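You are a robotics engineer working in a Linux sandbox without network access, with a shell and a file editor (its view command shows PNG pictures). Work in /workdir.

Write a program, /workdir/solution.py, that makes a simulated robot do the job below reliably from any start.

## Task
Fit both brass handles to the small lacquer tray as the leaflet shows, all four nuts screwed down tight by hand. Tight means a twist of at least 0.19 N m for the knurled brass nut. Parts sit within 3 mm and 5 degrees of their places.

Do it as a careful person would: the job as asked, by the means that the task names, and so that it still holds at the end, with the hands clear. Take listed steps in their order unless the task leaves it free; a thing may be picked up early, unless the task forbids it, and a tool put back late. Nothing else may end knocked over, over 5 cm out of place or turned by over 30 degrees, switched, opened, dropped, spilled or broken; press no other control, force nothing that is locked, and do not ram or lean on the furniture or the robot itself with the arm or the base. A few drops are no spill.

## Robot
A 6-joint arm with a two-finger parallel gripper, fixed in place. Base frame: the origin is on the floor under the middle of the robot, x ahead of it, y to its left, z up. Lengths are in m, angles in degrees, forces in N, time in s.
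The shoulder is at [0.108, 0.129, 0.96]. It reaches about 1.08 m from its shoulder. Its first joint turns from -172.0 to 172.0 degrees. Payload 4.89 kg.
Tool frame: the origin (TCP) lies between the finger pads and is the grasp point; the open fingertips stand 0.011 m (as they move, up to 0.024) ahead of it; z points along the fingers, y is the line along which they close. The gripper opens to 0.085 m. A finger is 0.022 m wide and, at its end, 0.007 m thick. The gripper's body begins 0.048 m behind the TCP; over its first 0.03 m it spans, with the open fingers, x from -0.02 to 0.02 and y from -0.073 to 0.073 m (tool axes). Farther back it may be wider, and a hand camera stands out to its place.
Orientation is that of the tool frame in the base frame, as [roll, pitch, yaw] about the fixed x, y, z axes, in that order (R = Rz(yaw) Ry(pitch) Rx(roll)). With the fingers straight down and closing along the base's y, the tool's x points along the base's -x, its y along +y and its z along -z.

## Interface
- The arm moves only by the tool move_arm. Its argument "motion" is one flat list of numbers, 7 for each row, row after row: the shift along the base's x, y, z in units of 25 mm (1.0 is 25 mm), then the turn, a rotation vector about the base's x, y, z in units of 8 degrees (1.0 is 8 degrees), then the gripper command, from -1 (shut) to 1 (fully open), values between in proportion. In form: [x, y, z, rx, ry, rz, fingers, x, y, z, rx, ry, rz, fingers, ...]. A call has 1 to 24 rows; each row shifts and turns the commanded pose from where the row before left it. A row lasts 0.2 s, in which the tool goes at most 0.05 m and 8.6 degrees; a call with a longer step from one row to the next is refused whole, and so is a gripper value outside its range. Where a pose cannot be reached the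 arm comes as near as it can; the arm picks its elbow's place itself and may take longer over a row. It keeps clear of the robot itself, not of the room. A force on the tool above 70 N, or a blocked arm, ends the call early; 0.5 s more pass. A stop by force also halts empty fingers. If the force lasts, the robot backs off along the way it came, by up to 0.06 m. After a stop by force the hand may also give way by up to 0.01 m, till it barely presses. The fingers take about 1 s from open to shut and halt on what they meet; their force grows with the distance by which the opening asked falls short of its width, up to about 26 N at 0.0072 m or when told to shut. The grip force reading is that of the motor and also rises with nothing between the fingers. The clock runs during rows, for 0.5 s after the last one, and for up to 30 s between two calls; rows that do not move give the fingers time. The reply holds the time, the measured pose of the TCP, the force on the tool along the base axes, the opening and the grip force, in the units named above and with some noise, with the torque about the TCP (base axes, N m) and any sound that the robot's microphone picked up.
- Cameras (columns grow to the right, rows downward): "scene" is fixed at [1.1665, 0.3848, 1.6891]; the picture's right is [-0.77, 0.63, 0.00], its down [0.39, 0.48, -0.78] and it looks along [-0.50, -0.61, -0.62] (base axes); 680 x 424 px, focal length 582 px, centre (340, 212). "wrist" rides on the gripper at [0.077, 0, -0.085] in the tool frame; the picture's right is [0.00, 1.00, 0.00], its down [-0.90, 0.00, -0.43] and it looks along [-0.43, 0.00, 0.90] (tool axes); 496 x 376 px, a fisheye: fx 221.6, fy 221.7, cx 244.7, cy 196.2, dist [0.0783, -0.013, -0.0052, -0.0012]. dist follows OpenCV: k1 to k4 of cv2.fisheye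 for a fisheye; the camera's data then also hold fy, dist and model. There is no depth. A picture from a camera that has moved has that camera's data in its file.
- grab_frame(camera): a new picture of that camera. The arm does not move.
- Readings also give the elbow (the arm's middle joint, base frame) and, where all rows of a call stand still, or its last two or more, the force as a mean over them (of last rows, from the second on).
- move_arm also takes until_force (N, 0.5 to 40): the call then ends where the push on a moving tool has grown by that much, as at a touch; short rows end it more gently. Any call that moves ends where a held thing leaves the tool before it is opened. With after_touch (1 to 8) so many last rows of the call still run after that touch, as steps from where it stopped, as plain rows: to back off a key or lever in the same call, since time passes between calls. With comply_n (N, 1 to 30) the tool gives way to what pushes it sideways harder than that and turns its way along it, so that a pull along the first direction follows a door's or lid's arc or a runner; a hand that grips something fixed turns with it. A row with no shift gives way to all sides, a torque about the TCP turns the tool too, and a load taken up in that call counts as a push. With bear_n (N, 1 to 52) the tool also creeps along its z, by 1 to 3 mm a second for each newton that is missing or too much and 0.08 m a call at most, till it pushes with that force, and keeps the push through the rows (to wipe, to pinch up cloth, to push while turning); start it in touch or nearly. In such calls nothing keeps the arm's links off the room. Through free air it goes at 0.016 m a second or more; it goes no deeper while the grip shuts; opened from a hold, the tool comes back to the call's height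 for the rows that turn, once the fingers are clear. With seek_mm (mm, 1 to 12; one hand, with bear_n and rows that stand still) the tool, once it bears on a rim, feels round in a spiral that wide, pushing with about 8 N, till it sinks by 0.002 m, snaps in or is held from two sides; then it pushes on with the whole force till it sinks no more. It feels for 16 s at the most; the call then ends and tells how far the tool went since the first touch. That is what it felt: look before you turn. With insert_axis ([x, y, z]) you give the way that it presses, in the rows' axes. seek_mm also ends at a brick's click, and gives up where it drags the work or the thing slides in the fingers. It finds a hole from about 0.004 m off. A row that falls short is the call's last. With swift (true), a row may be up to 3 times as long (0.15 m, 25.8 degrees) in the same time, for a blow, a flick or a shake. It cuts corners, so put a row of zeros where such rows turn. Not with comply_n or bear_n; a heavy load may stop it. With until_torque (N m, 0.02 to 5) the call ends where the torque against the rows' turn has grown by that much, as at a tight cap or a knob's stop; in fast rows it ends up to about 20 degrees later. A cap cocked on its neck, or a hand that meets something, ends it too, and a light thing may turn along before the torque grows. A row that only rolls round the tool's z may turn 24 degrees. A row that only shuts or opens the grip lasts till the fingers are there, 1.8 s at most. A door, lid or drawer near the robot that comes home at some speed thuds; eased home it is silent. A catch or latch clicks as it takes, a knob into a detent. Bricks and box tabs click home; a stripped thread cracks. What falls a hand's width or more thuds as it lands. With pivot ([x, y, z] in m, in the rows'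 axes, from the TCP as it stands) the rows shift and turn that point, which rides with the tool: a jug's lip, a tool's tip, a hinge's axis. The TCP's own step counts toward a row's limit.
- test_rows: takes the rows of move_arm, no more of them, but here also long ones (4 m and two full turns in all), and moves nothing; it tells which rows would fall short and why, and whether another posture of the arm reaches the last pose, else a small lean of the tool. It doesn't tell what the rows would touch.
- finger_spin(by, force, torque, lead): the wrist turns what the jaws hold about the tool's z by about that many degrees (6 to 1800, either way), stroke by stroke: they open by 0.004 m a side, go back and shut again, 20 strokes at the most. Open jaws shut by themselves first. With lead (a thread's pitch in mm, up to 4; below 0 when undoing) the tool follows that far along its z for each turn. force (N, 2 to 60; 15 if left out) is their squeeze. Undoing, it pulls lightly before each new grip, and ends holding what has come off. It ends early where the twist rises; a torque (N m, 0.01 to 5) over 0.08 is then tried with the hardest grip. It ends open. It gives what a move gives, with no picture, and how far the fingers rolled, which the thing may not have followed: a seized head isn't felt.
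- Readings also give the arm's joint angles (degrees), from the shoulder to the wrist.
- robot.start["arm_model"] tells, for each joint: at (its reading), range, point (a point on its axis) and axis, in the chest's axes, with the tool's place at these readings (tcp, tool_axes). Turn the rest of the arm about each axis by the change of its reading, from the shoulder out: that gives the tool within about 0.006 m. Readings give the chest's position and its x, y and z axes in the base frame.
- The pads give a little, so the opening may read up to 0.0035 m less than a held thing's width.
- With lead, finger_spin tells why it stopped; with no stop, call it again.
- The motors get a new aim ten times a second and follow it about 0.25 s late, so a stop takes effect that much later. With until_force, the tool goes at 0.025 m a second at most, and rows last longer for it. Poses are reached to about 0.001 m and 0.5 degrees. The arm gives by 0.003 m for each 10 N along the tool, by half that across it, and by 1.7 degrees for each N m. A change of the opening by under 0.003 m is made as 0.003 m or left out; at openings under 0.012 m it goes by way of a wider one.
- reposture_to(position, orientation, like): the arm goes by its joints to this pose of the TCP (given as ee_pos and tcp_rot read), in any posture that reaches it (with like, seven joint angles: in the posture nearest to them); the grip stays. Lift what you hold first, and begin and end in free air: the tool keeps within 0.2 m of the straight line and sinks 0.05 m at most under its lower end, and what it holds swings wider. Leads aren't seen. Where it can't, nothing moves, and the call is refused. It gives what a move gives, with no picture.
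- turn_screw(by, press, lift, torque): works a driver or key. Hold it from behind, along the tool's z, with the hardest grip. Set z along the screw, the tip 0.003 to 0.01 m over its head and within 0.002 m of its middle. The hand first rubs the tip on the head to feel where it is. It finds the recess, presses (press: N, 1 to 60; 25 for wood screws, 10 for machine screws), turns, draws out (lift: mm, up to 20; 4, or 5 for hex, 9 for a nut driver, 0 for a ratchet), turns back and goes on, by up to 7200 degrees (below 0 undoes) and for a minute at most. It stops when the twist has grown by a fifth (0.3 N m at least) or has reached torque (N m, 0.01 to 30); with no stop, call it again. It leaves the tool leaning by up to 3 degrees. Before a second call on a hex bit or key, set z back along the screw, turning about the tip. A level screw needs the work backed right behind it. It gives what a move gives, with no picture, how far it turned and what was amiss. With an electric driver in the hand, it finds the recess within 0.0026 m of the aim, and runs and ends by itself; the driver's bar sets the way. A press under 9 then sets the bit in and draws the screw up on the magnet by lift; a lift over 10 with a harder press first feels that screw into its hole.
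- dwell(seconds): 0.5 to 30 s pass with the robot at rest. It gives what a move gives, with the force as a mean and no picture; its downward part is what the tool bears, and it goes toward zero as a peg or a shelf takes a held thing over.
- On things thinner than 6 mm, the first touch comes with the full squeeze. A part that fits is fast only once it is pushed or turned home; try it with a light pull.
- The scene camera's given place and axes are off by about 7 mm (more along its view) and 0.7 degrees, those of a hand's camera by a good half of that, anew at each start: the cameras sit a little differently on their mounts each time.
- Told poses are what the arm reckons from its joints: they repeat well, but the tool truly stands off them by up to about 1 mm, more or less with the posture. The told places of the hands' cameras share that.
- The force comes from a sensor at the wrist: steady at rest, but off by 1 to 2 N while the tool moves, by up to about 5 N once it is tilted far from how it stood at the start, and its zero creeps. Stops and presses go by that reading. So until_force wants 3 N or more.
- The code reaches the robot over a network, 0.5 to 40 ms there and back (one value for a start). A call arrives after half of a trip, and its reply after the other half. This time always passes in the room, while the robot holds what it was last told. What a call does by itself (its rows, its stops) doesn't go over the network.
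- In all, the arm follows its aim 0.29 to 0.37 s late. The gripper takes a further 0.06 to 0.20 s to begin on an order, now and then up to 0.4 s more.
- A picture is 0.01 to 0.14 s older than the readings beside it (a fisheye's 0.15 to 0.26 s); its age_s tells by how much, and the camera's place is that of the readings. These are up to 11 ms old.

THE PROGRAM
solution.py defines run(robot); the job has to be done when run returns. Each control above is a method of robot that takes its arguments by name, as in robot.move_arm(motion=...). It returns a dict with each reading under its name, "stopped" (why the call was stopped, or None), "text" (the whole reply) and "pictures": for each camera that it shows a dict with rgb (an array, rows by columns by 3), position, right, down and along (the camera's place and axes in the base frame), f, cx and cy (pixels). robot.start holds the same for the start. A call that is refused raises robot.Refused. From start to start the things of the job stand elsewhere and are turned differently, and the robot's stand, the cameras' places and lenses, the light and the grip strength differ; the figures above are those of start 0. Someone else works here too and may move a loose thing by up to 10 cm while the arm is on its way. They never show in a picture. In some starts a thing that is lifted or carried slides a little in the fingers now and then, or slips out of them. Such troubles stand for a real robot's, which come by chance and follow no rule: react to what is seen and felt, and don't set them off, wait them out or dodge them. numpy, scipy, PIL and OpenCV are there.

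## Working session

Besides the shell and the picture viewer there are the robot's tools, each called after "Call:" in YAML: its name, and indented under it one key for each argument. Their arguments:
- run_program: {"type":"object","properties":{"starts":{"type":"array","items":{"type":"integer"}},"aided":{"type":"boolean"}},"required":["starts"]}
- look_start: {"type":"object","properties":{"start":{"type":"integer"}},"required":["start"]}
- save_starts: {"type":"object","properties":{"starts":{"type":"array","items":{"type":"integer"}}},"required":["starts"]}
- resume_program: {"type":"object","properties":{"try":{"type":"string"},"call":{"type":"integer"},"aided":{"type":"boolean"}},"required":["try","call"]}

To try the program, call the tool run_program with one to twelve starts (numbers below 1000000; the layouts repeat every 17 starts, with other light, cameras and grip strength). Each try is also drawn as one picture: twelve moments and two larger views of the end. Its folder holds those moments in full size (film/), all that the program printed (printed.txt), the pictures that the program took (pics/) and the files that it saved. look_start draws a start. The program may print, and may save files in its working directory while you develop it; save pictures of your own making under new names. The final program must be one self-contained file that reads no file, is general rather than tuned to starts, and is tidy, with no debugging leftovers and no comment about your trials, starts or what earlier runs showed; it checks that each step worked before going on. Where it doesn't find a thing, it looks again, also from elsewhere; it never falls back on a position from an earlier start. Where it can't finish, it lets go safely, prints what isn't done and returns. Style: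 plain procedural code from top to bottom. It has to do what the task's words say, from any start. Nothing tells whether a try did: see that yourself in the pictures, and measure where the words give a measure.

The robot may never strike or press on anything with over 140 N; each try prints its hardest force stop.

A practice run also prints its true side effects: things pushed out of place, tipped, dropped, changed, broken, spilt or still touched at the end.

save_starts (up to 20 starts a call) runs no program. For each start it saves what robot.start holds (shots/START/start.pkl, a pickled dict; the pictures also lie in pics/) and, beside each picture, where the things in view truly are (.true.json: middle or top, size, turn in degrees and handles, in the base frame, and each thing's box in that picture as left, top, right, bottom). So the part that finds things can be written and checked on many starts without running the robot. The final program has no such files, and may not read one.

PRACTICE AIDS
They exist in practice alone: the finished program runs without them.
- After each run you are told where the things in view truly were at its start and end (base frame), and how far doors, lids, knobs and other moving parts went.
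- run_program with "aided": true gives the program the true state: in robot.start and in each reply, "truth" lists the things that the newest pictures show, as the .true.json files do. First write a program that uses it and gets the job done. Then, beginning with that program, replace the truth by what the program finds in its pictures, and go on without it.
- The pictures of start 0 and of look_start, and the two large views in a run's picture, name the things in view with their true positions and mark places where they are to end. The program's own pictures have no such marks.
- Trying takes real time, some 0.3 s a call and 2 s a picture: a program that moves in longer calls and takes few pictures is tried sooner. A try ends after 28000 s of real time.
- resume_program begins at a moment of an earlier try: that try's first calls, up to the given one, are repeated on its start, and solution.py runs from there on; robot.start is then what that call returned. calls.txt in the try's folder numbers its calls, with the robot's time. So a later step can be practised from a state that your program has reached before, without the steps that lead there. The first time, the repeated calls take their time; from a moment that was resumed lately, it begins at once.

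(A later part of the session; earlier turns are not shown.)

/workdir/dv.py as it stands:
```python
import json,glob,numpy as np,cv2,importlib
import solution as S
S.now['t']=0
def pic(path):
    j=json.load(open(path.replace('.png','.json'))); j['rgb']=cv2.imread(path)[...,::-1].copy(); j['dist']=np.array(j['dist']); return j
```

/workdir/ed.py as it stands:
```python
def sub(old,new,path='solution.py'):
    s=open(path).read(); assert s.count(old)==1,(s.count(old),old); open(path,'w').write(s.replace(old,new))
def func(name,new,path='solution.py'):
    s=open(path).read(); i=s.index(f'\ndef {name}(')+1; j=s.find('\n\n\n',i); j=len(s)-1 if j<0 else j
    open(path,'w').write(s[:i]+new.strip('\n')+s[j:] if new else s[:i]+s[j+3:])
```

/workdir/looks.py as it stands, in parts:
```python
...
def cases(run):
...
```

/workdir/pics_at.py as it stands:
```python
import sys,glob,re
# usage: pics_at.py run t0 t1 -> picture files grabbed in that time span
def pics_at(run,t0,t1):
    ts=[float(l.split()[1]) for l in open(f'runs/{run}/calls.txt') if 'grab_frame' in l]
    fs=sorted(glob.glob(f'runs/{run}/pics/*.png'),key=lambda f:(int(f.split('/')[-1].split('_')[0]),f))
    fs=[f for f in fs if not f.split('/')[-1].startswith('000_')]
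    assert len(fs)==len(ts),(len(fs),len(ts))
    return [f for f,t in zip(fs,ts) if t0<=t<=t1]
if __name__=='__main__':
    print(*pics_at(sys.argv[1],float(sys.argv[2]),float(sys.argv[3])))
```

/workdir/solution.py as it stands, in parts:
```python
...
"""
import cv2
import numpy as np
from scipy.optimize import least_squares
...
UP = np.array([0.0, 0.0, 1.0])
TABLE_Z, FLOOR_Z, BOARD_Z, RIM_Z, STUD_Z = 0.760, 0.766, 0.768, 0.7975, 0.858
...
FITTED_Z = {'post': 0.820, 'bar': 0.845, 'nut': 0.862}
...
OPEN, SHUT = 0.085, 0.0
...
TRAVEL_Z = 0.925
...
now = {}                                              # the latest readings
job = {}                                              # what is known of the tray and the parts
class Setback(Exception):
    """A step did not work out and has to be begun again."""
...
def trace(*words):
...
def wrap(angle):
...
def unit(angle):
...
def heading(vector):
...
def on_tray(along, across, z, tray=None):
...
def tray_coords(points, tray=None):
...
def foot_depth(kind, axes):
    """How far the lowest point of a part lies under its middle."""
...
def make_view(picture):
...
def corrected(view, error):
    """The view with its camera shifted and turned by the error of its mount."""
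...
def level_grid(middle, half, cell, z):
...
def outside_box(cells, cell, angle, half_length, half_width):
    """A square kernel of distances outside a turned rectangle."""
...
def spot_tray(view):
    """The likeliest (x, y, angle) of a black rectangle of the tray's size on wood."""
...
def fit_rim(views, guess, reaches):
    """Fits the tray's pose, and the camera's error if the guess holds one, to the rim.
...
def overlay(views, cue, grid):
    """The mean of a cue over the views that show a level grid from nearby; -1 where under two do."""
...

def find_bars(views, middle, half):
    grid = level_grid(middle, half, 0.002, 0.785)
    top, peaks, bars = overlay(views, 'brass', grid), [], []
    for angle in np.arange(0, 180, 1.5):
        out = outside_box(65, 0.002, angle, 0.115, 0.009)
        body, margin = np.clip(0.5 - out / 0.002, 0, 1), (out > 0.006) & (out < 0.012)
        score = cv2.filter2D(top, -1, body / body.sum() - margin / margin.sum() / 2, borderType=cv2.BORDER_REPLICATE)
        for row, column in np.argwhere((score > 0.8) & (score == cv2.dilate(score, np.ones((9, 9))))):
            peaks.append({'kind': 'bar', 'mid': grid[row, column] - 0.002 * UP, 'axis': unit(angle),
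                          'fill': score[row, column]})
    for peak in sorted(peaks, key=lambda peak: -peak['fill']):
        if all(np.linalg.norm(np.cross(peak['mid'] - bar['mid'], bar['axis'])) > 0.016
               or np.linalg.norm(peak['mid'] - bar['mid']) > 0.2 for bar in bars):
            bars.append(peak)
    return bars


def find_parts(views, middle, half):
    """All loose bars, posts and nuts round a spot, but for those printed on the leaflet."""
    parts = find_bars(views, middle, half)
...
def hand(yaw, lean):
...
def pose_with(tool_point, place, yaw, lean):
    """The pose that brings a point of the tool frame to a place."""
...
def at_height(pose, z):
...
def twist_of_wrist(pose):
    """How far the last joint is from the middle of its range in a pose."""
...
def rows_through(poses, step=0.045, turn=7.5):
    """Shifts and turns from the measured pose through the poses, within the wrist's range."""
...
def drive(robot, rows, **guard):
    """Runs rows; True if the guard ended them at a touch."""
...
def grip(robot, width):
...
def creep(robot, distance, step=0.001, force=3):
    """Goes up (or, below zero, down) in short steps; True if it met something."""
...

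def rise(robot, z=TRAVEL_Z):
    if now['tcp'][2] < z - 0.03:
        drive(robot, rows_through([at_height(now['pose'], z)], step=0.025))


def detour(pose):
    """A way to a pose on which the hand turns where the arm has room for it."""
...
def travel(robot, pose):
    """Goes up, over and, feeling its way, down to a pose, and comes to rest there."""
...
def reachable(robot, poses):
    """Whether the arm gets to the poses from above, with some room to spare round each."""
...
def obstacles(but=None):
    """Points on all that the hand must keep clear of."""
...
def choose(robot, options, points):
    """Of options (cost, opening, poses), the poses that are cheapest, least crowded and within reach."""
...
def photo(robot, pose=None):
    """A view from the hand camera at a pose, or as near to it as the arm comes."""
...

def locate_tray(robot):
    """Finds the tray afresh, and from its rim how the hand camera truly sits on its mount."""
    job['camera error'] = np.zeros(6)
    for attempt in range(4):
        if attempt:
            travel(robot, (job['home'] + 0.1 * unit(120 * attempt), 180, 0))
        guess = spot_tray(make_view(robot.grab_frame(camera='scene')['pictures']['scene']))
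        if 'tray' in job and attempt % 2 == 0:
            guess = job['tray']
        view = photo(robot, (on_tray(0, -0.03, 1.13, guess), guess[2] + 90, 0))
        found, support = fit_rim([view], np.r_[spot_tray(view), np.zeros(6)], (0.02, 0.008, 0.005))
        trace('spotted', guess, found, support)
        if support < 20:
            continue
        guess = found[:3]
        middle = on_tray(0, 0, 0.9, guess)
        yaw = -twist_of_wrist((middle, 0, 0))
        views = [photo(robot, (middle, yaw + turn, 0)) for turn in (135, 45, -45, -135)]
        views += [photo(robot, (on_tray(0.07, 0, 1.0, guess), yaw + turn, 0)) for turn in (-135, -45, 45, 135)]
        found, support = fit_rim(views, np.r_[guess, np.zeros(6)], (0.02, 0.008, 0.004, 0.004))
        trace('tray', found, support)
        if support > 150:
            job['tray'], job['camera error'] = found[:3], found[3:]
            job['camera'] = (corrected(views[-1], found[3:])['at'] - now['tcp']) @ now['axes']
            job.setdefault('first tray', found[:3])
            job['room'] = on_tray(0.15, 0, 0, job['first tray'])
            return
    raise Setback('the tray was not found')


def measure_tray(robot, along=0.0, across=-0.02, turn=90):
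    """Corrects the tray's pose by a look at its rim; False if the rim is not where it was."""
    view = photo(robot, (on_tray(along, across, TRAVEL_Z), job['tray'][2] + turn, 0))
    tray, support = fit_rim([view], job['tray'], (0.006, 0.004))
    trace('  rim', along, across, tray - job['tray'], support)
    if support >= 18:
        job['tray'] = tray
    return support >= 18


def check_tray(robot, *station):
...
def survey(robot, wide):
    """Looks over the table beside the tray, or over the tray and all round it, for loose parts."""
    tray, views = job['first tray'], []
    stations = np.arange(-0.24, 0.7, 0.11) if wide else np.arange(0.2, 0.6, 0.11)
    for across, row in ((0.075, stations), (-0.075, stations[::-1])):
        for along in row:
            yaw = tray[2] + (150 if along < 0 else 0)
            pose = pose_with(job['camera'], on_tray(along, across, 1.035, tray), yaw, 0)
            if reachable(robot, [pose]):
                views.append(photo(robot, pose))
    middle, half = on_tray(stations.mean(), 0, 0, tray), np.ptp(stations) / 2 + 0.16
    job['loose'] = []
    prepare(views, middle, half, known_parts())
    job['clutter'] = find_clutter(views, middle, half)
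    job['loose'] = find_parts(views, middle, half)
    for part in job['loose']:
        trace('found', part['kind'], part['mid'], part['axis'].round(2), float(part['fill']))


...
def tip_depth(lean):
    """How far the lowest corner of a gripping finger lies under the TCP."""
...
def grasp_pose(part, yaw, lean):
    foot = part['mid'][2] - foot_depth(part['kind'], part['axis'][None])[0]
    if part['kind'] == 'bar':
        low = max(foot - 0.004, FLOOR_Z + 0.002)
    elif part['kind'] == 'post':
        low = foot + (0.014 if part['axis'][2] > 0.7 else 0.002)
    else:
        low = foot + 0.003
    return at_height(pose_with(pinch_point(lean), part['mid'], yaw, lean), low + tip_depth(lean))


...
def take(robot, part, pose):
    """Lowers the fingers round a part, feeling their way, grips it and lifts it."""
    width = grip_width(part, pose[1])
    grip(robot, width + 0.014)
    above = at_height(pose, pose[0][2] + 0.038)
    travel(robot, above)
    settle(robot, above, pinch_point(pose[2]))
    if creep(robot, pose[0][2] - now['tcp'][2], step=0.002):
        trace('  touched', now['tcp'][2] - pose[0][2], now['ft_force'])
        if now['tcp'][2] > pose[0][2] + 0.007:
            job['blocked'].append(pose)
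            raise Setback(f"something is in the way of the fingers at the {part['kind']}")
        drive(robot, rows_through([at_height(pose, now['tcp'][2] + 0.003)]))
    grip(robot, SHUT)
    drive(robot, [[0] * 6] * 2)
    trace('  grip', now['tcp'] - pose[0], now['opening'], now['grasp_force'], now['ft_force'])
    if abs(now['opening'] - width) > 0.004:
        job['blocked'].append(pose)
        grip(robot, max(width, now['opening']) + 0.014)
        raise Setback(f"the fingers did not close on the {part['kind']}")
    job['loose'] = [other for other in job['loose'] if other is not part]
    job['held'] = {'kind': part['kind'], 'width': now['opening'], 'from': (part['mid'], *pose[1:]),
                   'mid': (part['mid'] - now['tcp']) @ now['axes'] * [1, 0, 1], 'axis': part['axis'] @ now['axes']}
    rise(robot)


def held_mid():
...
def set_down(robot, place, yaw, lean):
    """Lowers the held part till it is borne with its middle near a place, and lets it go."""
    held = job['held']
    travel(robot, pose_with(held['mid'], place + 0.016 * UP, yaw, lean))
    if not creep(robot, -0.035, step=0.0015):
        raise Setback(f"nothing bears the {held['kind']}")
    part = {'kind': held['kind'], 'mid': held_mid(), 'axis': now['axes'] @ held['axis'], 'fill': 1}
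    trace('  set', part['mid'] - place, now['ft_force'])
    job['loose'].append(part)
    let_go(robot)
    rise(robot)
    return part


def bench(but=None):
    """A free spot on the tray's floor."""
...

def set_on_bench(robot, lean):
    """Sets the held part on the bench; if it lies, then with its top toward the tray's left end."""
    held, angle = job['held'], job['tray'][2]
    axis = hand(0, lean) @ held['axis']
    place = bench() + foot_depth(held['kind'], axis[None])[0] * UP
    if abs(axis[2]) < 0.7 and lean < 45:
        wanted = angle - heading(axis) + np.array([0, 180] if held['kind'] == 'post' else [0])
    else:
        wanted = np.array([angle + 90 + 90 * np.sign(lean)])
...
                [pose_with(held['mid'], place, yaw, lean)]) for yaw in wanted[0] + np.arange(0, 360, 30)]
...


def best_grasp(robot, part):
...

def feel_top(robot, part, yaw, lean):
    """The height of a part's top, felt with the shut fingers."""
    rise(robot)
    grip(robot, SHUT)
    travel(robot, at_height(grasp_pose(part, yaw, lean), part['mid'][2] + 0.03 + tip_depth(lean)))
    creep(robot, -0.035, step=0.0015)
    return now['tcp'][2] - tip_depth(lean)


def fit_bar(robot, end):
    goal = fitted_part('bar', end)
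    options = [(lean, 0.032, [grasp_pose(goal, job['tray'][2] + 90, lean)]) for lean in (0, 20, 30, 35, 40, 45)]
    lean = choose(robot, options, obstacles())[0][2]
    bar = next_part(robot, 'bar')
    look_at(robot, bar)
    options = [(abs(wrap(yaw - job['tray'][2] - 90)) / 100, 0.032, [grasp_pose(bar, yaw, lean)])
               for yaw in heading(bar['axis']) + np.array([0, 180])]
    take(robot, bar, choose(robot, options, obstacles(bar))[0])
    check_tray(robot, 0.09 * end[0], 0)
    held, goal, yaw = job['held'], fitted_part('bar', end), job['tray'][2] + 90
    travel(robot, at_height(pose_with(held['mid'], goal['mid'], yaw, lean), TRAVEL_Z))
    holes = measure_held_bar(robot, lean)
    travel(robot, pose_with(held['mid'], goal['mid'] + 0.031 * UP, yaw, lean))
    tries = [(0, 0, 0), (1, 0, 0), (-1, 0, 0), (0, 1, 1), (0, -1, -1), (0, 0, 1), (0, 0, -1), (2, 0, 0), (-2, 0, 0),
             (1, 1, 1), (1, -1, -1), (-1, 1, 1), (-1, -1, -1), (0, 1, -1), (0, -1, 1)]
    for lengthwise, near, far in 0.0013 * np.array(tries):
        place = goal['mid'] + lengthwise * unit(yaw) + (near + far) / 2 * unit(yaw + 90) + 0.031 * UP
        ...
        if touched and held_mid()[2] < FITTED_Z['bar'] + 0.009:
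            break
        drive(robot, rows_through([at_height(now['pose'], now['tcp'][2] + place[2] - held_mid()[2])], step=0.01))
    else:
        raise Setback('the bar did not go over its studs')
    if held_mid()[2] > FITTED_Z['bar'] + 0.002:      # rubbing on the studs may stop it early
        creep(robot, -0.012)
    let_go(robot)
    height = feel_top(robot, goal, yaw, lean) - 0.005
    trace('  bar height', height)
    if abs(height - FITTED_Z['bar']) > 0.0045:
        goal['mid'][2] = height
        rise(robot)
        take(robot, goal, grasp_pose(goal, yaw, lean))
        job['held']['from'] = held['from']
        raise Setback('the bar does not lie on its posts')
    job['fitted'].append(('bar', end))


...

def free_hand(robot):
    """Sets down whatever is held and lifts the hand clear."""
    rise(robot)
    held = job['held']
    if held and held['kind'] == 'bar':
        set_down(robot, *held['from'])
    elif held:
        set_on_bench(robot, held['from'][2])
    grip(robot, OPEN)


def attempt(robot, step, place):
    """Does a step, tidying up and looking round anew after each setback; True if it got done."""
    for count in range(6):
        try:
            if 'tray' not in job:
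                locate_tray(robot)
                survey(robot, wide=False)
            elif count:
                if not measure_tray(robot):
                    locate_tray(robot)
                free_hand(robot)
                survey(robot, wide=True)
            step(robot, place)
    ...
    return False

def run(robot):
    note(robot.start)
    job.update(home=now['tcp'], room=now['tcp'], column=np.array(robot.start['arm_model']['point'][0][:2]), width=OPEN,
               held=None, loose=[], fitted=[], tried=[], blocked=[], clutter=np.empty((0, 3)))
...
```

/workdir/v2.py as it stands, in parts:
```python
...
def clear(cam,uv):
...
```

View /workdir/t.png

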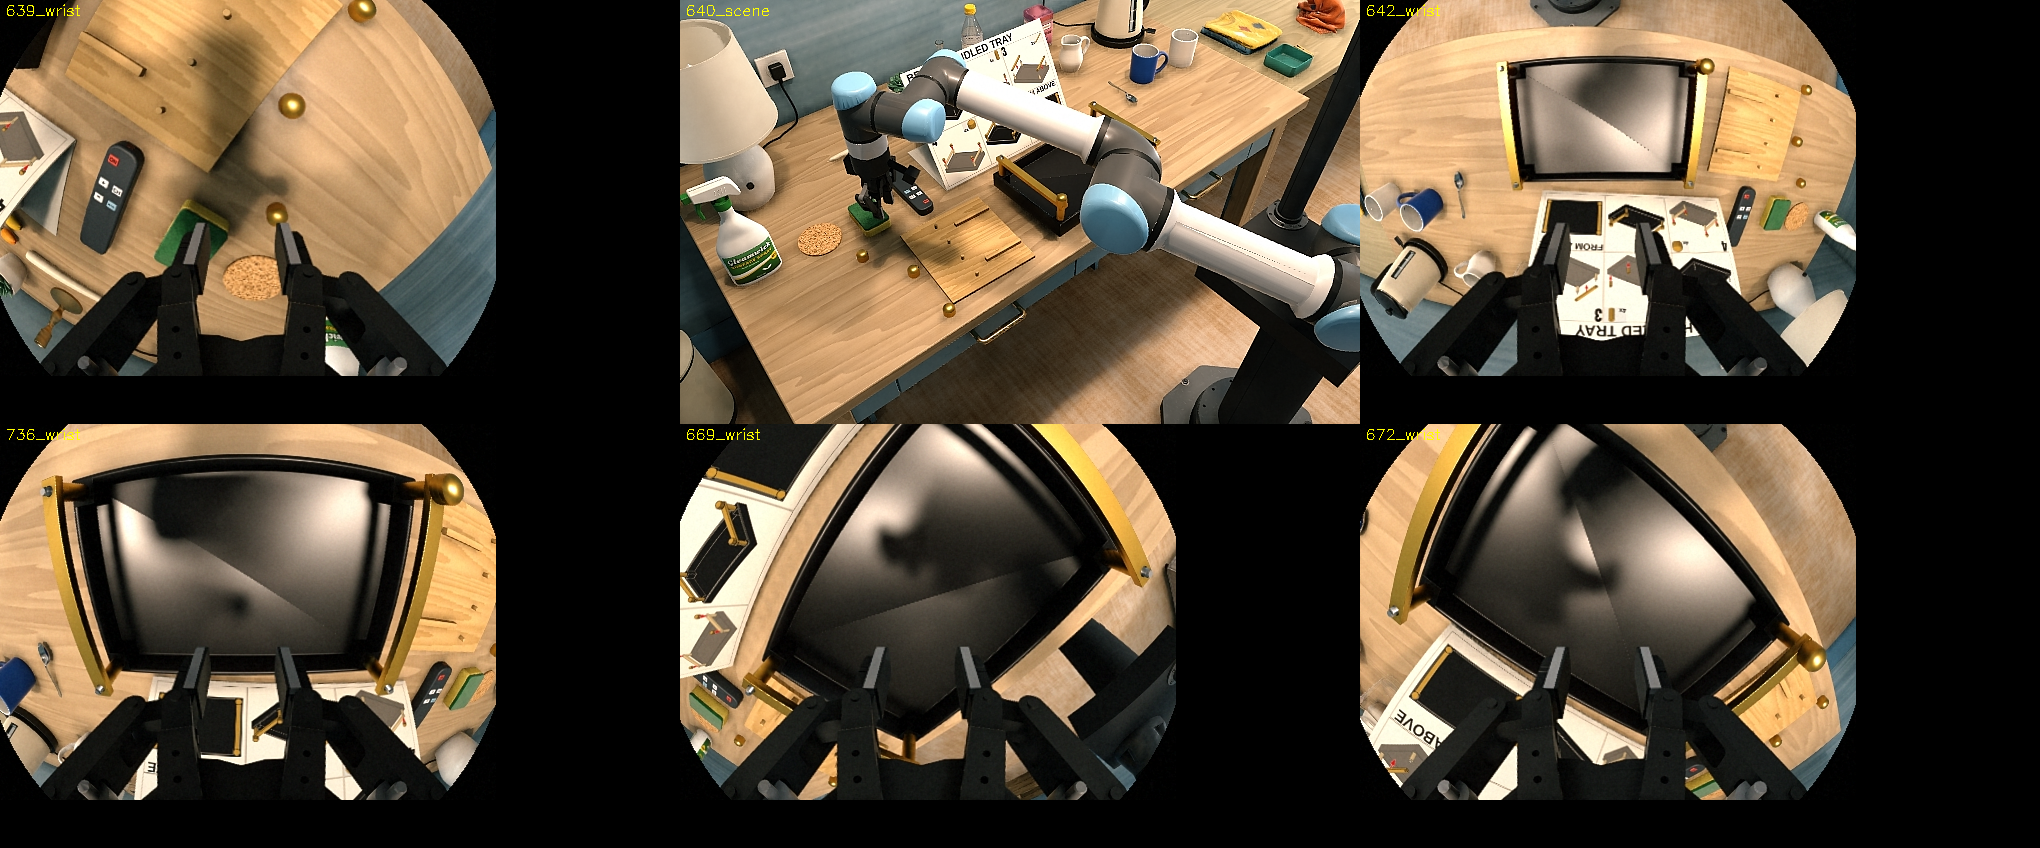

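```bash
cd /workdir && cat > e3.py <<'E'
from ed import *
func('rise','''def rise(robot, z=TRAVEL_Z):
    """Goes straight up to a height, or as far as the arm reaches there."""
    if now['tcp'][2] < z - 0.03:
        with suppress(OutOfReach):
            drive(robot, rows_through([at_height(now['pose'], z)], step=0.025))
''')
sub("import cv2\n","from contextlib import suppress\nfrom itertools import product\n\nimport cv2\n")
func('locate_tray','''def locate_tray(robot):
    """Finds the bare tray, and from its rim how the hand camera truly sits on its mount."""
    for attempt in range(4):
        if attempt:
            travel(robot, (job['home'] + 0.1 * unit(120 * attempt), 180, 0))
        guess = spot_tray(make_view(robot.grab_frame(camera='scene')['pictures']['scene']))
        view = photo(robot, (on_tray(0, -0.03, 1.13, guess), guess[2] + 90, 0))
        found, support = fit_rim([view], np.r_[spot_tray(view), np.zeros(6)], (0.02, 0.008, 0.005))
        trace('spotted', guess, found, support)
        if support < 20:
            continue
        guess = found[:3]
        middle = on_tray(0, 0, 0.9, guess)
        yaw = -twist_of_wrist((middle, 0, 0))
        views = [photo(robot, (middle, yaw + turn, 0)) for turn in (135, 45, -45, -135)]
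        views += [photo(robot, (on_tray(0.07, 0, 1.0, guess), yaw + turn, 0)) for turn in (-135, -45, 45, 135)]
        found, support = fit_rim(views, np.r_[guess, np.zeros(6)], (0.02, 0.008, 0.004, 0.004))
        trace('tray', found, support)
        if support > 150:
            job['tray'] = job['first tray'] = found[:3]
            job['camera error'] = found[3:]
            job['camera'] = (corrected(views[-1], found[3:])['at'] - now['tcp']) @ now['axes']
            job['room'] = on_tray(0.15, 0, 0)
            return
    raise Setback('the tray was not found')


def follow_tray(robot):
    """Finds the tray anew round the place where it last stood."""
    for turn in (90, 90, 60, 120):
        view = photo(robot, (on_tray(0, -0.02, TRAVEL_Z), job['tray'][2] + turn, 0))
        tray, support = fit_rim([view], job['tray'], (0.006, 0.004))
        trace('  follow', tray - job['tray'], support)
        if support >= 40:
            job['tray'] = tray
            return
        shifts = np.arange(-0.12, 0.121, 0.03)
        tray, support = max((fit_rim([view], job['tray'] + shift, (0.02, 0.008, 0.004))
                             for shift in product(shifts, shifts, (-12, 0, 12))), key=lambda fit: fit[1])
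        trace('  searched', tray - job['tray'], support)
        if support >= 18:
            job['tray'] = tray
    check_tray(robot)
''')
sub('''                if not measure_tray(robot):
                    locate_tray(robot)
''','''                follow_tray(robot)
''')
sub("    job.update(home=now['tcp']","    job['camera error'] = np.zeros(6)\n    job.update(home=now['tcp']")
sub('''        for along in row:
            yaw = tray[2] + (150 if along < 0 else 0)
            pose = pose_with(job['camera'], on_tray(along, across, 1.035, tray), yaw, 0)
            if reachable(robot, [pose]):
                views.append(photo(robot, pose))
    middle, half = on_tray(stations.mean(), 0, 0, tray), np.ptp(stations) / 2 + 0.16
''','''        for along in row:
            yaw = tray[2] + (150 if along < 0 else 0)
            for lean in (0, 25) if wide and along > 0.4 else (0,):
                pose = pose_with(job['camera'], on_tray(along, across, 1.035, tray), yaw, lean)
                if reachable(robot, [pose]):
                    views.append(photo(robot, pose))
    middle, half = on_tray(stations.mean(), 0, 0, tray), np.ptp(stations) / 2 + (0.2 if wide else 0.16)
''')
func('find_bars','''def find_bars(views, middle, half):
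    """The bars round a spot, whether they lie raised on their rests or flat on something."""
    peaks, bars = [], []
    for z in (0.785, 0.771):
        grid = level_grid(middle, half, 0.002, z)
        top = overlay(views, 'brass', grid)
        for angle in np.arange(0, 180, 1.5):
            out = outside_box(65, 0.002, angle, 0.115, 0.009)
            body, margin = np.clip(0.5 - out / 0.002, 0, 1), (out > 0.006) & (out < 0.012)
            score = cv2.filter2D(top, -1, body / body.sum() - margin / margin.sum() / 2, borderType=cv2.BORDER_REPLICATE)
            for row, column in np.argwhere((score > 0.8) & (score == cv2.dilate(score, np.ones((9, 9))))):
                peaks.append({'kind': 'bar', 'mid': grid[row, column] - 0.002 * UP, 'axis': unit(angle),
                              'fill': score[row, column]})
    for peak in sorted(peaks, key=lambda peak: -peak['fill']):
        if all(np.linalg.norm(np.cross(peak['mid'] - bar['mid'], bar['axis'])[2]) > 0.016
               or np.linalg.norm(peak['mid'] - bar['mid']) > 0.2 for bar in bars):
            bars.append(peak)
    return bars
''')
sub("np.linalg.norm(np.cross(peak['mid'] - bar['mid'], bar['axis'])[2])","abs(np.cross(peak['mid'] - bar['mid'], bar['axis'])[2])")
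func('feel_top','''def feel_bar(robot, bar, yaw, lean):
    """The height of a bar's middle, felt with the shut fingers."""
    rise(robot)
    grip(robot, SHUT)
    travel(robot, at_height(grasp_pose(bar, yaw, lean), max(bar['mid'][2], 0.79) + 0.03 + tip_depth(lean)))
    creep(robot, -0.06, step=0.0015)
    return now['tcp'][2] - tip_depth(lean) - 0.0065
''')
sub("    height = feel_top(robot, goal, yaw, lean) - 0.005\n","    height = feel_bar(robot, goal, yaw, lean)\n")
sub("    if abs(height - FITTED_Z['bar']) > 0.0045:","    if abs(height - FITTED_Z['bar']) > 0.004:")
sub("        job['held']['from'] = held['from']\n","")
sub('''    take(robot, bar, choose(robot, options, obstacles(bar))[0])
''','''    pose = choose(robot, options, obstacles(bar))[0]
    bar['mid'][2] = feel_bar(robot, bar, *pose[1:])
    trace('  loose bar', bar['mid'])
    take(robot, bar, grasp_pose(bar, *pose[1:]))
''')
sub("        low = max(foot - 0.004, FLOOR_Z + 0.002)\n","        low = foot - 0.004 if foot > 0.776 else foot + 0.002\n")
sub("'from': (part['mid'], *pose[1:]),","'lean': pose[2],")
func('free_hand','''def free_hand(robot):
    """Sets whatever is held down in the tray and lifts the hand clear."""
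    rise(robot)
    if job['held']:
        set_on_bench(robot, job['held']['lean'])
    grip(robot, OPEN)
''')
func('set_on_bench','''def set_on_bench(robot, lean):
    """Sets the held part on the bench; if it lies, then with its top toward the tray's left end."""
    held, angle = job['held'], job['tray'][2]
    axis = hand(0, lean) @ held['axis']
    place = bench() + foot_depth(held['kind'], axis[None])[0] * UP
    if abs(axis[2]) < 0.7 and lean < 50:
        wanted = angle - heading(axis) + np.array([0] if held['kind'] == 'nut' else [0, 180])
    else:
        wanted = np.array([angle + 90 + 90 * np.sign(lean)])
    options = [(abs(wrap(yaw - wanted)).min() / 100 + abs(wrap(yaw - angle - 90)) / 1000, held['width'],
                [pose_with(held['mid'], place, yaw, lean)])
               for yaw in wanted[0] + np.arange(0, 360, 180 if held['kind'] == 'bar' else 30)]
    return set_down(robot, place, choose(robot, options, obstacles())[0][1], lean)
''')
sub('''    travel(robot, pose_with(held['mid'], place + 0.016 * UP, yaw, lean))
    if not creep(robot, -0.035, step=0.0015):
''','''    clearance = 0.04 if held['kind'] == 'bar' else 0.02
    travel(robot, pose_with(held['mid'], place + clearance * UP, yaw, lean))
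    if not creep(robot, -0.02 - clearance, step=0.0015):
''')
E
python3 e3.py && python3 -c "import solution" && grep -n "'from'" solution.py; cat > t8.py <<'E'
from looks import *
import time
from itertools import product
run='026_start22'
c=cases(run)[0]; tr,err=c[6],c[7]
print(tr)
for f in pics_at(run,1140,1146)+pics_at(run,1010,1046)+pics_at(run,1255,1330)[-2:]:
    V=S.corrected(S.make_view(pic(f)),err)
    old=np.array([*V['at'][:2],tr[2]+7])+[0,-.05,0]
    t=time.time()
    shifts=np.arange(-.12,.121,.03)
    fits=[S.fit_rim([V],old+s,(.02,.008,.004)) for s in product(shifts,shifts,(-12,0,12))]
    b=max(fits,key=lambda f:f[1])
    wrong=max([f[1] for f in fits if np.linalg.norm((f[0]-tr)[:2])>.005],default=0)
    print(f[-14:],S.tray_coords(V['at'],tr).round(2),V['at'][2].round(2),(b[0]-tr).round(4),b[1],'wrong',wrong,round(time.time()-t,1))
E
python3 t8.py
```

```text
[ 0.1627 -0.6044  2.9581]
/736_wrist.png [0.   0.06] 1.01 [-0.0006 -0.      0.1681] 56 wrong 30 10.2
/669_wrist.png [-0.07 -0.05] 0.99 [-0.0086 -0.0004  0.0691] 24 wrong 24 7.4
/672_wrist.png [-0.05  0.06] 0.99 [-0.0004 -0.0001  0.1752] 30 wrong 25 6.9
/675_wrist.png [0.06 0.05] 0.99 [0.0085 0.0003 0.0572] 22 wrong 22 6.2
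/678_wrist.png [ 0.05 -0.07] 0.99 [-0.0005  0.0001  0.1212] 30 wrong 25 6.8
/680_wrist.png [ 0.12 -0.07] 1.09 [0.0026 0.0001 0.0497] 25 wrong 19 15.0
/682_wrist.png [0.13 0.05] 1.09 [ 0.0567  0.0028 -5.1845] 24 wrong 24 14.5
/684_wrist.png [0.02 0.06] 1.09 [ 0.0011  0.0033 -1.1095] 40 wrong 29 12.0
/686_wrist.png [ 0.01 -0.05] 1.09 [ 0.0031 -0.0014  1.6471] 25 wrong 22 15.9
/874_wrist.png [-0.03 -0.  ] 0.99 [-0.0201  0.0008  0.0975] 17 wrong 17 7.6
/895_wrist.png [ 0.17 -0.08] 1.01 [ 0.0597  0.006  -5.3014] 9 wrong 9 10.6
```

```bash
cd /workdir && cp solution.py main.py && cat > dev_tail.py <<'E'


_take, _state = take, {'n': 0, 'nut': 0}
def take(robot, part, pose):
    _take(robot, part, pose)
    rng = np.random.default_rng(int(abs(job['first tray'][0]) * 1e5) + _state['n'])
    if part['kind'] == 'bar' and _state['n'] < 1:
        _state['n'] += 1
        shift = rng.uniform(-0.13, 0.03) * unit(job['tray'][2]) + rng.uniform(-0.02, 0.02) * unit(job['tray'][2] + 90)
        travel(robot, (at_height(now['pose'], TRAVEL_Z)[0] + shift, now['pose'][1] + rng.uniform(-25, 25), now['pose'][2]))
        creep(robot, -0.05, step=0.003)
        trace('DEV drop', held_mid())
        grip(robot, 0.05)
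        job['held'] = None
        raise Setback('dev drop')
    if part['kind'] == 'nut' and _state['nut'] < 1:
        _state['nut'] += 1
        job['tray'] = job['tray'] + np.array([*rng.uniform(-0.06, 0.06, 2), rng.uniform(-8, 8)])
        trace('DEV tray', job['tray'])
E
cat main.py dev_tail.py > solution.py; python3 -c "import solution"
```

```text
(no output)
```

Call:
run_program:
  starts: [35,37,40,45,46,48]
  aided: true

```text
start 35: the program ran to its end; ended at 3856 s after 2752 calls; force stops 0; side effects: remote was pushed out of place; picture: runs/027_start35/film.png
truly, at the start (base frame, m): small lacquer tray middle [0.37, 0.224, 0.809], turned -92.0 degrees; brass post middle [0.45, 0.563, 0.788], turned 75.0 degrees; brass post middle [0.253, 0.543, 0.78], turned 41.0 degrees; brass post middle [0.411, 0.563, 0.788], turned 90.0 degrees; brass post middle [0.512, 0.592, 0.78], turned -168.0 degrees; brass handle bar middle [0.382, 0.505, 0.783], turned -90.0 degrees; brass handle bar middle [0.382, 0.451, 0.783], turned -90.0 degrees; knurled brass nut middle [0.252, 0.652, 0.772], turned -3.0 degrees; knurled brass nut middle [0.353, 0.618, 0.78], turned 90.0 degrees; knurled brass nut middle [0.399, 0.657, 0.775], turned 160.0 degrees; knurled brass nut middle [0.472, 0.636, 0.78], turned -54.0 degrees; handle parts board middle [0.382, 0.535, 0.77], turned -90.0 degrees; left table drawer middle [0.41, 0.55, 0.65], slid to 0.0 (shut 0.0, open 0.33); television remote middle [0.619, 0.53, 0.772], turned 180.0 degrees; sponge middle [0.6, 0.65, 0.776]
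truly, at the end (base frame, m): small lacquer tray middle [0.37, 0.224, 0.809], turned -92.0 degrees; brass post middle [0.477, 0.385, 0.82], turned 37.0 degrees; brass post middle [0.468, 0.059, 0.82], turned 4.0 degrees; brass post middle [0.262, 0.065, 0.82], turned 65.0 degrees; brass post middle [0.272, 0.391, 0.82], turned -160.0 degrees; brass handle bar middle [0.374, 0.387, 0.845], turned -92.0 degrees; brass handle bar middle [0.364, 0.062, 0.845], turned -92.0 degrees; knurled brass nut middle [0.271, 0.39, 0.862], turned -136.0 degrees; knurled brass nut middle [0.468, 0.059, 0.862], turned 45.0 degrees; knurled brass nut middle [0.348, 0.542, 0.78], turned 142.0 degrees; knurled brass nut middle [0.477, 0.384, 0.862], turned -69.0 degrees; handle parts board middle [0.353, 0.623, 0.77], turned -57.0 degrees; tray leaflet middle [0.619, 0.439, 0.909], turned -95.0 degrees; left table drawer middle [0.41, 0.55, 0.65], slid to 0.0 (shut 0.0, open 0.33); sponge middle [0.628, 0.679, 0.776]
truly, parts that move: left table drawer slides from 0 (shut) to 330 (open) mm: 0 at the start, 0 to 0 on the way, 0 at the end; remote power key slides from 0 (shut) to 2 (open) mm: -0 at the start, -0 to -0 on the way, -0 at the end; remote louder key slides from 0 (shut) to 2 (open) mm: -0 at the start, -0 to -0 on the way, -0 at the end; remote quieter key slides from 0 (shut) to 2 (open) mm: -0 at the start, -0 to -0 on the way, -0 at the end; remote channel key slides from 0 (shut) to 2 (open) mm: -0 at the start, -0 to -0 on the way, -0 at the end; remote mute key slides from 0 (shut) to 2 (open) mm: -0 at the start, -0 to -0 on the way, -0 at the end; table lamp switch slides from 0 (shut) to 2 (open) mm: -0 at the start, -0 to -0 on the way, -0 at the end; spray trigger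 turns from 0 (shut) to 20 (open) degrees: -0 at the start, -0 to -0 on the way, -0 at the end
Setback: the post slipped out of the fingers
Setback: the hand met something on its way down
Setback: the post is no longer where it was
Setback: the post is no longer where it was
Setback: the post is no longer where it was
Setback: dev drop
Setback: the bar did not go over its studs
Setback: the arm cannot hold the pose
Setback: the tray is not where it was
A nut holds 0.29 N m.
A nut holds 0.32 N m.
Setback: the nut slipped out of the fingers
Setback: something is in the way of the fingers at the nut
A nut holds 0.28 N m.
Setback: something is in the way of the fingers at the nut
Setback: something is in the way of the fingers at the nut
Setback: something is in the way of the fingers at the nut
Setback: something is in the way of the fingers at the nut
Setback: something is in the way of the fingers at the nut
Setback: something is in the way of the fingers at the nut
Not done: the near right nut

start 37: the program ran to its end; ended at 1164 s after 865 calls; force stops 0; side effects: none; picture: runs/027_start37/film.png
truly, at the start (base frame, m): small lacquer tray middle [0.215, -0.536, 0.809], turned 179.0 degrees; brass post middle [0.589, -0.418, 0.788], turned -76.0 degrees; brass post middle [0.645, -0.481, 0.788], turned 177.0 degrees; brass post middle [0.674, -0.519, 0.788], turned 139.0 degrees; brass post middle [0.652, -0.661, 0.78], turned -174.0 degrees; brass handle bar middle [0.555, -0.532, 0.783], turned 180.0 degrees; brass handle bar middle [0.501, -0.532, 0.783], turned 180.0 degrees; knurled brass nut middle [0.693, -0.402, 0.775], turned 65.0 degrees; knurled brass nut middle [0.706, -0.455, 0.775], turned 94.0 degrees; knurled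 brass nut middle [0.668, -0.561, 0.78], turned 0.0 degrees; knurled brass nut middle [0.668, -0.619, 0.78], turned 0.0 degrees; tray leaflet middle [0.26, -0.793, 0.893], turned -178.0 degrees; handle parts board middle [0.585, -0.532, 0.77], turned 180.0 degrees
truly, at the end (base frame, m): small lacquer tray middle [0.215, -0.536, 0.809], turned 179.0 degrees; brass post middle [0.381, -0.436, 0.82], turned -159.0 degrees; brass post middle [0.375, -0.642, 0.82], turned 156.0 degrees; brass post middle [0.05, -0.635, 0.82], turned 111.0 degrees; brass post middle [0.055, -0.429, 0.82], turned 155.0 degrees; brass handle bar middle [0.602, -0.528, 0.777], turned -13.0 degrees; brass handle bar middle [0.378, -0.54, 0.845], turned 178.0 degrees; knurled brass nut middle [0.693, -0.402, 0.775], turned 65.0 degrees; knurled brass nut middle [0.707, -0.455, 0.775], turned 94.0 degrees; knurled brass nut middle [0.668, -0.561, 0.78], turned 0.0 degrees; knurled brass nut middle [0.668, -0.619, 0.78], turned 0.0 degrees; handle parts board middle [0.585, -0.532, 0.77], turned 180.0 degrees; remote power key middle [0.572, -0.7, 0.784], slid to -0.0 (shut 0.0, open 0.002); remote louder key middle [0.57, -0.734, 0.784], slid to -0.0 (shut 0.0, open 0.002); remote channel key middle [0.59, -0.734, 0.784], slid to -0.0 (shut 0.0, open 0.002); remote quieter key middle [0.57, -0.758, 0.784], slid to -0.0 (shut 0.0, open 0.002)
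truly, parts that move: remote power key slides from 0 (shut) to 2 (open) mm: -0 at the start, -0 to -0 on the way, -0 at the end; remote louder key slides from 0 (shut) to 2 (open) mm: -0 at the start, -0 to -0 on the way, -0 at the end; remote quieter key slides from 0 (shut) to 2 (open) mm: -0 at the start, -0 to -0 on the way, -0 at the end; remote channel key slides from 0 (shut) to 2 (open) mm: -0 at the start, -0 to -0 on the way, -0 at the end; left table drawer slides from 0 (shut) to 330 (open) mm: 0 at the start, 0 to 0 on the way, 0 at the end; remote mute key slides from 0 (shut) to 2 (open) mm: -0 at the start, -0 to -0 on the way, -0 at the end
Setback: dev drop
Setback: the bar is no longer where it was
Setback: the bar is no longer where it was
Setback: the bar is no longer where it was
Setback: the bar is no longer where it was
Setback: the bar is no longer where it was
Setback: the bar is no longer where it was
Not done: the right bar, the near left nut, the far left nut, the far right nut, the near right nut

start 40: the program ran to its end; ended at 1972 s after 1070 calls; force stops 0; side effects: none; picture: runs/027_start40/film.png
truly, at the start (base frame, m): small lacquer tray middle [0.189, -0.598, 0.809], turned -1.0 degrees; brass post middle [0.559, -0.531, 0.788], turned 17.0 degrees; brass post middle [0.554, -0.576, 0.788], turned -59.0 degrees; brass post middle [0.563, -0.494, 0.788], turned 46.0 degrees; brass post middle [0.583, -0.662, 0.788], turned -14.0 degrees; brass handle bar middle [0.512, -0.578, 0.783], turned 176.0 degrees; brass handle bar middle [0.458, -0.574, 0.783], turned 176.0 degrees; knurled brass nut middle [0.631, -0.499, 0.78], turned -4.0 degrees; knurled brass nut middle [0.627, -0.557, 0.78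], turned -4.0 degrees; knurled brass nut middle [0.648, -0.598, 0.78], turned 2.0 degrees; knurled brass nut middle [0.619, -0.672, 0.78], turned -4.0 degrees; tray leaflet middle [0.254, -0.857, 0.893], turned 179.0 degrees
truly, at the end (base frame, m): small lacquer tray middle [0.188, -0.598, 0.809], turned -1.0 degrees; brass post middle [0.023, -0.697, 0.82], turned 12.0 degrees; brass post middle [0.352, -0.498, 0.82], turned -100.0 degrees; brass post middle [0.027, -0.492, 0.82], turned 22.0 degrees; brass post middle [0.349, -0.703, 0.82], turned -69.0 degrees; brass handle bar middle [0.026, -0.595, 0.845], turned 179.0 degrees; brass handle bar middle [0.35, -0.6, 0.845], turned 179.0 degrees; knurled brass nut middle [0.349, -0.704, 0.862], turned -51.0 degrees; knurled brass nut middle [0.023, -0.697, 0.862], turned -61.0 degrees; knurled brass nut middle [0.027, -0.491, 0.862], turned -45.0 degrees; knurled brass nut middle [0.353, -0.498, 0.862], turned -47.0 degrees; teaspoon middle [-0.19, -0.79, 0.767], turned 80.0 degrees
truly, parts that move: right table drawer slides from 0 (shut) to 330 (open) mm: 0 at the start, 0 to 0 on the way, 0 at the end; remote power key slides from 0 (shut) to 2 (open) mm: -0 at the start, -0 to -0 on the way, -0 at the end; remote louder key slides from 0 (shut) to 2 (open) mm: -0 at the start, -0 to -0 on the way, -0 at the end; remote quieter key slides from 0 (shut) to 2 (open) mm: -0 at the start, -0 to -0 on the way, -0 at the end; remote channel key slides from 0 (shut) to 2 (open) mm: -0 at the start, -0 to -0 on the way, -0 at the end; left table drawer slides from 0 (shut) to 330 (open) mm: 0 at the start, 0 to 0 on the way, 0 at the end; remote mute key slides from 0 (shut) to 2 (open) mm: -0 at the start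, -0 to -0 on the way, -0 at the end
Setback: dev drop
Setback: the tray is not where it was
A nut holds 0.56 N m.
A nut holds 0.49 N m.
A nut holds 0.40 N m.
A nut holds 0.59 N m.
Both handles are fitted and all four nuts are tight.

start 45: the program ran to its end; ended at 2160 s after 1157 calls; force stops 0; side effects: none; picture: runs/027_start45/film.png
truly, at the start (base frame, m): small lacquer tray middle [0.278, -0.489, 0.809], turned 179.0 degrees; brass post middle [0.664, -0.506, 0.788], turned 169.0 degrees; brass post middle [0.68, -0.451, 0.788], turned 5.0 degrees; brass post middle [0.702, -0.624, 0.768], turned 5.0 degrees; brass post middle [0.69, -0.566, 0.788], turned 5.0 degrees; brass handle bar middle [0.624, -0.484, 0.783], turned -175.0 degrees; brass handle bar middle [0.571, -0.489, 0.783], turned -175.0 degrees; knurled brass nut middle [0.744, -0.366, 0.78], turned 65.0 degrees; knurled brass nut middle [0.694, -0.403, 0.78], turned 49.0 degrees; knurled brass nut middle [0.739, -0.504, 0.78], turned 5.0 degrees; knurled brass nut middle [0.744, -0.561, 0.78], turned 5.0 degrees; teaspoon middle [-0.09, -0.69, 0.767], turned 80.0 degrees; right table drawer middle [-0.05, -0.51, 0.65], slid to 0.0 (shut 0.0, open 0.33); tray leaflet middle [0.281, -0.733, 0.893], turned 178.0 degrees; mug middle [-0.21, -0.7, 0.807], turned 150.0 degrees
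truly, at the end (base frame, m): small lacquer tray middle [0.279, -0.488, 0.809], turned 179.0 degrees; brass post middle [0.119, -0.381, 0.82], turned 113.0 degrees; brass post middle [0.113, -0.588, 0.82], turned -38.0 degrees; brass post middle [0.443, -0.388, 0.82], turned 111.0 degrees; brass post middle [0.439, -0.594, 0.82], turned -32.0 degrees; brass handle bar middle [0.441, -0.492, 0.845], turned 179.0 degrees; brass handle bar middle [0.116, -0.484, 0.845], turned 179.0 degrees; knurled brass nut middle [0.439, -0.595, 0.862], turned -1.0 degrees; knurled brass nut middle [0.444, -0.389, 0.862], turned -11.0 degrees; knurled brass nut middle [0.114, -0.588, 0.862], turned -55.0 degrees; knurled brass nut middle [0.118, -0.382, 0.862], turned -53.0 degrees; tray leaflet middle [0.281, -0.733, 0.893], turned 178.0 degrees
truly, parts that move: right table drawer slides from 0 (shut) to 330 (open) mm: 0 at the start, 0 to 0 on the way, 0 at the end; remote power key slides from 0 (shut) to 2 (open) mm: -0 at the start, -0 to -0 on the way, -0 at the end; remote louder key slides from 0 (shut) to 2 (open) mm: -0 at the start, -0 to -0 on the way, -0 at the end; remote quieter key slides from 0 (shut) to 2 (open) mm: -0 at the start, -0 to -0 on the way, -0 at the end; remote channel key slides from 0 (shut) to 2 (open) mm: -0 at the start, -0 to -0 on the way, -0 at the end; left table drawer slides from 0 (shut) to 330 (open) mm: 0 at the start, 0 to 0 on the way, 0 at the end; remote mute key slides from 0 (shut) to 2 (open) mm: -0 at the start, -0 to -0 on the way, -0 at the end
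Setback: dev drop
Setback: the tray is not where it was
A nut holds 0.34 N m.
A nut holds 0.63 N m.
A nut holds 0.33 N m.
A nut holds 0.54 N m.
Both handles are fitted and all four nuts are tight.

start 46: the program ran to its end; ended at 2503 s after 1447 calls; force stops 0; side effects: none; picture: runs/027_start46/film.png
truly, at the start (base frame, m): small lacquer tray middle [0.109, -0.513, 0.809], turned -178.0 degrees; brass post middle [0.528, -0.374, 0.788], turned 40.0 degrees; brass post middle [0.367, -0.503, 0.78], turned 54.0 degrees; brass post middle [0.368, -0.462, 0.78], turned 171.0 degrees; brass post middle [0.492, -0.584, 0.788], turned 18.0 degrees; brass handle bar middle [0.455, -0.482, 0.783], turned 180.0 degrees; brass handle bar middle [0.401, -0.482, 0.783], turned 180.0 degrees; knurled brass nut middle [0.576, -0.351, 0.775], turned 140.0 degrees; knurled brass nut middle [0.607, -0.462, 0.775], turned -86.0 degrees; knurled brass nut middle [0.568, -0.511, 0.78], turned 0.0 degrees; knurled brass nut middle [0.559, -0.595, 0.78], turned -170.0 degrees; milk jug middle [-0.23, -0.89, 0.81], turned -180.0 degrees; tumbler middle [-0.08, -0.92, 0.806], turned 180.0 degrees; teaspoon middle [-0.24, -0.69, 0.767], turned 80.0 degrees; mug middle [-0.36, -0.7, 0.807], turned 150.0 degrees; tray leaflet middle [0.174, -0.766, 0.893], turned -179.0 degrees
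truly, at the end (base frame, m): small lacquer tray middle [0.109, -0.513, 0.809], turned -178.0 degrees; brass post middle [0.275, -0.611, 0.82], turned 5.0 degrees; brass post middle [-0.051, -0.621, 0.82], turned -20.0 degrees; brass post middle [-0.058, -0.415, 0.82], turned 97.0 degrees; brass post middle [0.269, -0.404, 0.82], turned -65.0 degrees; brass handle bar middle [0.271, -0.508, 0.845], turned -178.0 degrees; brass handle bar middle [-0.054, -0.517, 0.845], turned -178.0 degrees; knurled brass nut middle [0.269, -0.405, 0.862], turned 79.0 degrees; knurled brass nut middle [-0.051, -0.621, 0.862], turned -130.0 degrees; knurled brass nut middle [-0.057, -0.415, 0.862], turned -62.0 degrees; knurled brass nut middle [0.275, -0.61, 0.862], turned 147.0 degrees; teaspoon middle [-0.24, -0.69, 0.767], turned 80.0 degrees; right table drawer middle [-0.2, -0.51, 0.65], slid to 0.0 (shut 0.0, open 0.33)
truly, parts that move: right table drawer slides from 0 (shut) to 330 (open) mm: 0 at the start, 0 to 0 on the way, 0 at the end; remote louder key slides from 0 (shut) to 2 (open) mm: -0 at the start, -0 to -0 on the way, -0 at the end; remote power key slides from 0 (shut) to 2 (open) mm: -0 at the start, -0 to -0 on the way, -0 at the end; remote quieter key slides from 0 (shut) to 2 (open) mm: -0 at the start, -0 to -0 on the way, -0 at the end; left table drawer slides from 0 (shut) to 330 (open) mm: 0 at the start, 0 to 0 on the way, 0 at the end; remote channel key slides from 0 (shut) to 2 (open) mm: -0 at the start, -0 to -0 on the way, -0 at the end; remote mute key slides from 0 (shut) to 2 (open) mm: -0 at the start, -0 to -0 on the way, -0 at the end; spray trigger turns from 0 (shut) to 20 (open) degrees: -0 at the start, -0 to -0 on the way, -0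 at the end
Setback: dev drop
Setback: something is in the way of the fingers at the bar
Setback: the tray is not where it was
A nut holds 0.29 N m.
A nut holds 0.27 N m.
A nut holds 0.34 N m.
A nut holds 0.30 N m.
Both handles are fitted and all four nuts are tight.

start 48: the program ran to its end; ended at 3231 s after 2052 calls; force stops 0; side effects: tulip was pushed out of place; tumbler was pushed out of place; picture: runs/027_start48/film.png
truly, at the start (base frame, m): small lacquer tray middle [0.167, -0.436, 0.809], turned -175.0 degrees; brass post middle [0.582, -0.368, 0.788], turned 175.0 degrees; brass post middle [0.569, -0.415, 0.788], turned -155.0 degrees; brass post middle [0.671, -0.342, 0.768], turned 91.0 degrees; brass post middle [0.563, -0.519, 0.788], turned 0.0 degrees; brass handle bar middle [0.505, -0.432, 0.783], turned 180.0 degrees; brass handle bar middle [0.451, -0.432, 0.783], turned 180.0 degrees; knurled brass nut middle [0.574, -0.303, 0.776], turned 0.0 degrees; knurled brass nut middle [0.618, -0.403, 0.78], turned 0.0 degrees; knurled brass nut middle [0.582, -0.481, 0.78], turned -111.0 degrees; knurled brass nut middle [0.667, -0.514, 0.773], turned -110.0 degrees
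truly, at the end (base frame, m): small lacquer tray middle [0.167, -0.434, 0.809], turned -175.0 degrees; brass post middle [0.014, -0.551, 0.82], turned 70.0 degrees; brass post middle [-0.005, -0.347, 0.82], turned -106.0 degrees; brass post middle [0.32, -0.317, 0.82], turned -3.0 degrees; brass handle bar middle [0.329, -0.42, 0.845], turned -175.0 degrees; brass handle bar middle [0.005, -0.449, 0.845], turned 5.0 degrees; knurled brass nut middle [0.014, -0.552, 0.862], turned -89.0 degrees; knurled brass nut middle [0.32, -0.317, 0.862], turned -154.0 degrees; knurled brass nut middle [-0.005, -0.346, 0.862], turned 93.0 degrees; teaspoon middle [-0.19, -0.64, 0.767], turned 80.0 degrees
truly, parts that move: remote power key slides from 0 (shut) to 2 (open) mm: -0 at the start, -0 to -0 on the way, -0 at the end; remote louder key slides from 0 (shut) to 2 (open) mm: -0 at the start, -0 to -0 on the way, -0 at the end; remote quieter key slides from 0 (shut) to 2 (open) mm: -0 at the start, -0 to -0 on the way, -0 at the end; remote channel key slides from 0 (shut) to 2 (open) mm: -0 at the start, -0 to -0 on the way, -0 at the end; left table drawer slides from 0 (shut) to 330 (open) mm: 0 at the start, 0 to 0 on the way, 0 at the end; remote mute key slides from 0 (shut) to 2 (open) mm: -0 at the start, -0 to -0 on the way, -0 at the end; spray trigger turns from 0 (shut) to 20 (open) degrees: -0 at the start, -0 to -0 on the way, -0 at the end; table lamp switch slides from 0 (shut) to 2 (open) mm: -0 at the start, -0 to -0 on the way, -0 at the end
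Setback: the post slipped out of the fingers
Setback: the post is no longer where it was
Setback: the bar is no longer where it was
Setback: the hand met something on its way down
Setback: dev drop
Setback: the bar did not go over its studs
Setback: the tray is not where it was
A nut holds 0.39 N m.
A nut holds 0.28 N m.
A nut holds 0.37 N m.
A nut holds 0.26 N m.
Both handles are fitted and all four nuts are tight.
```

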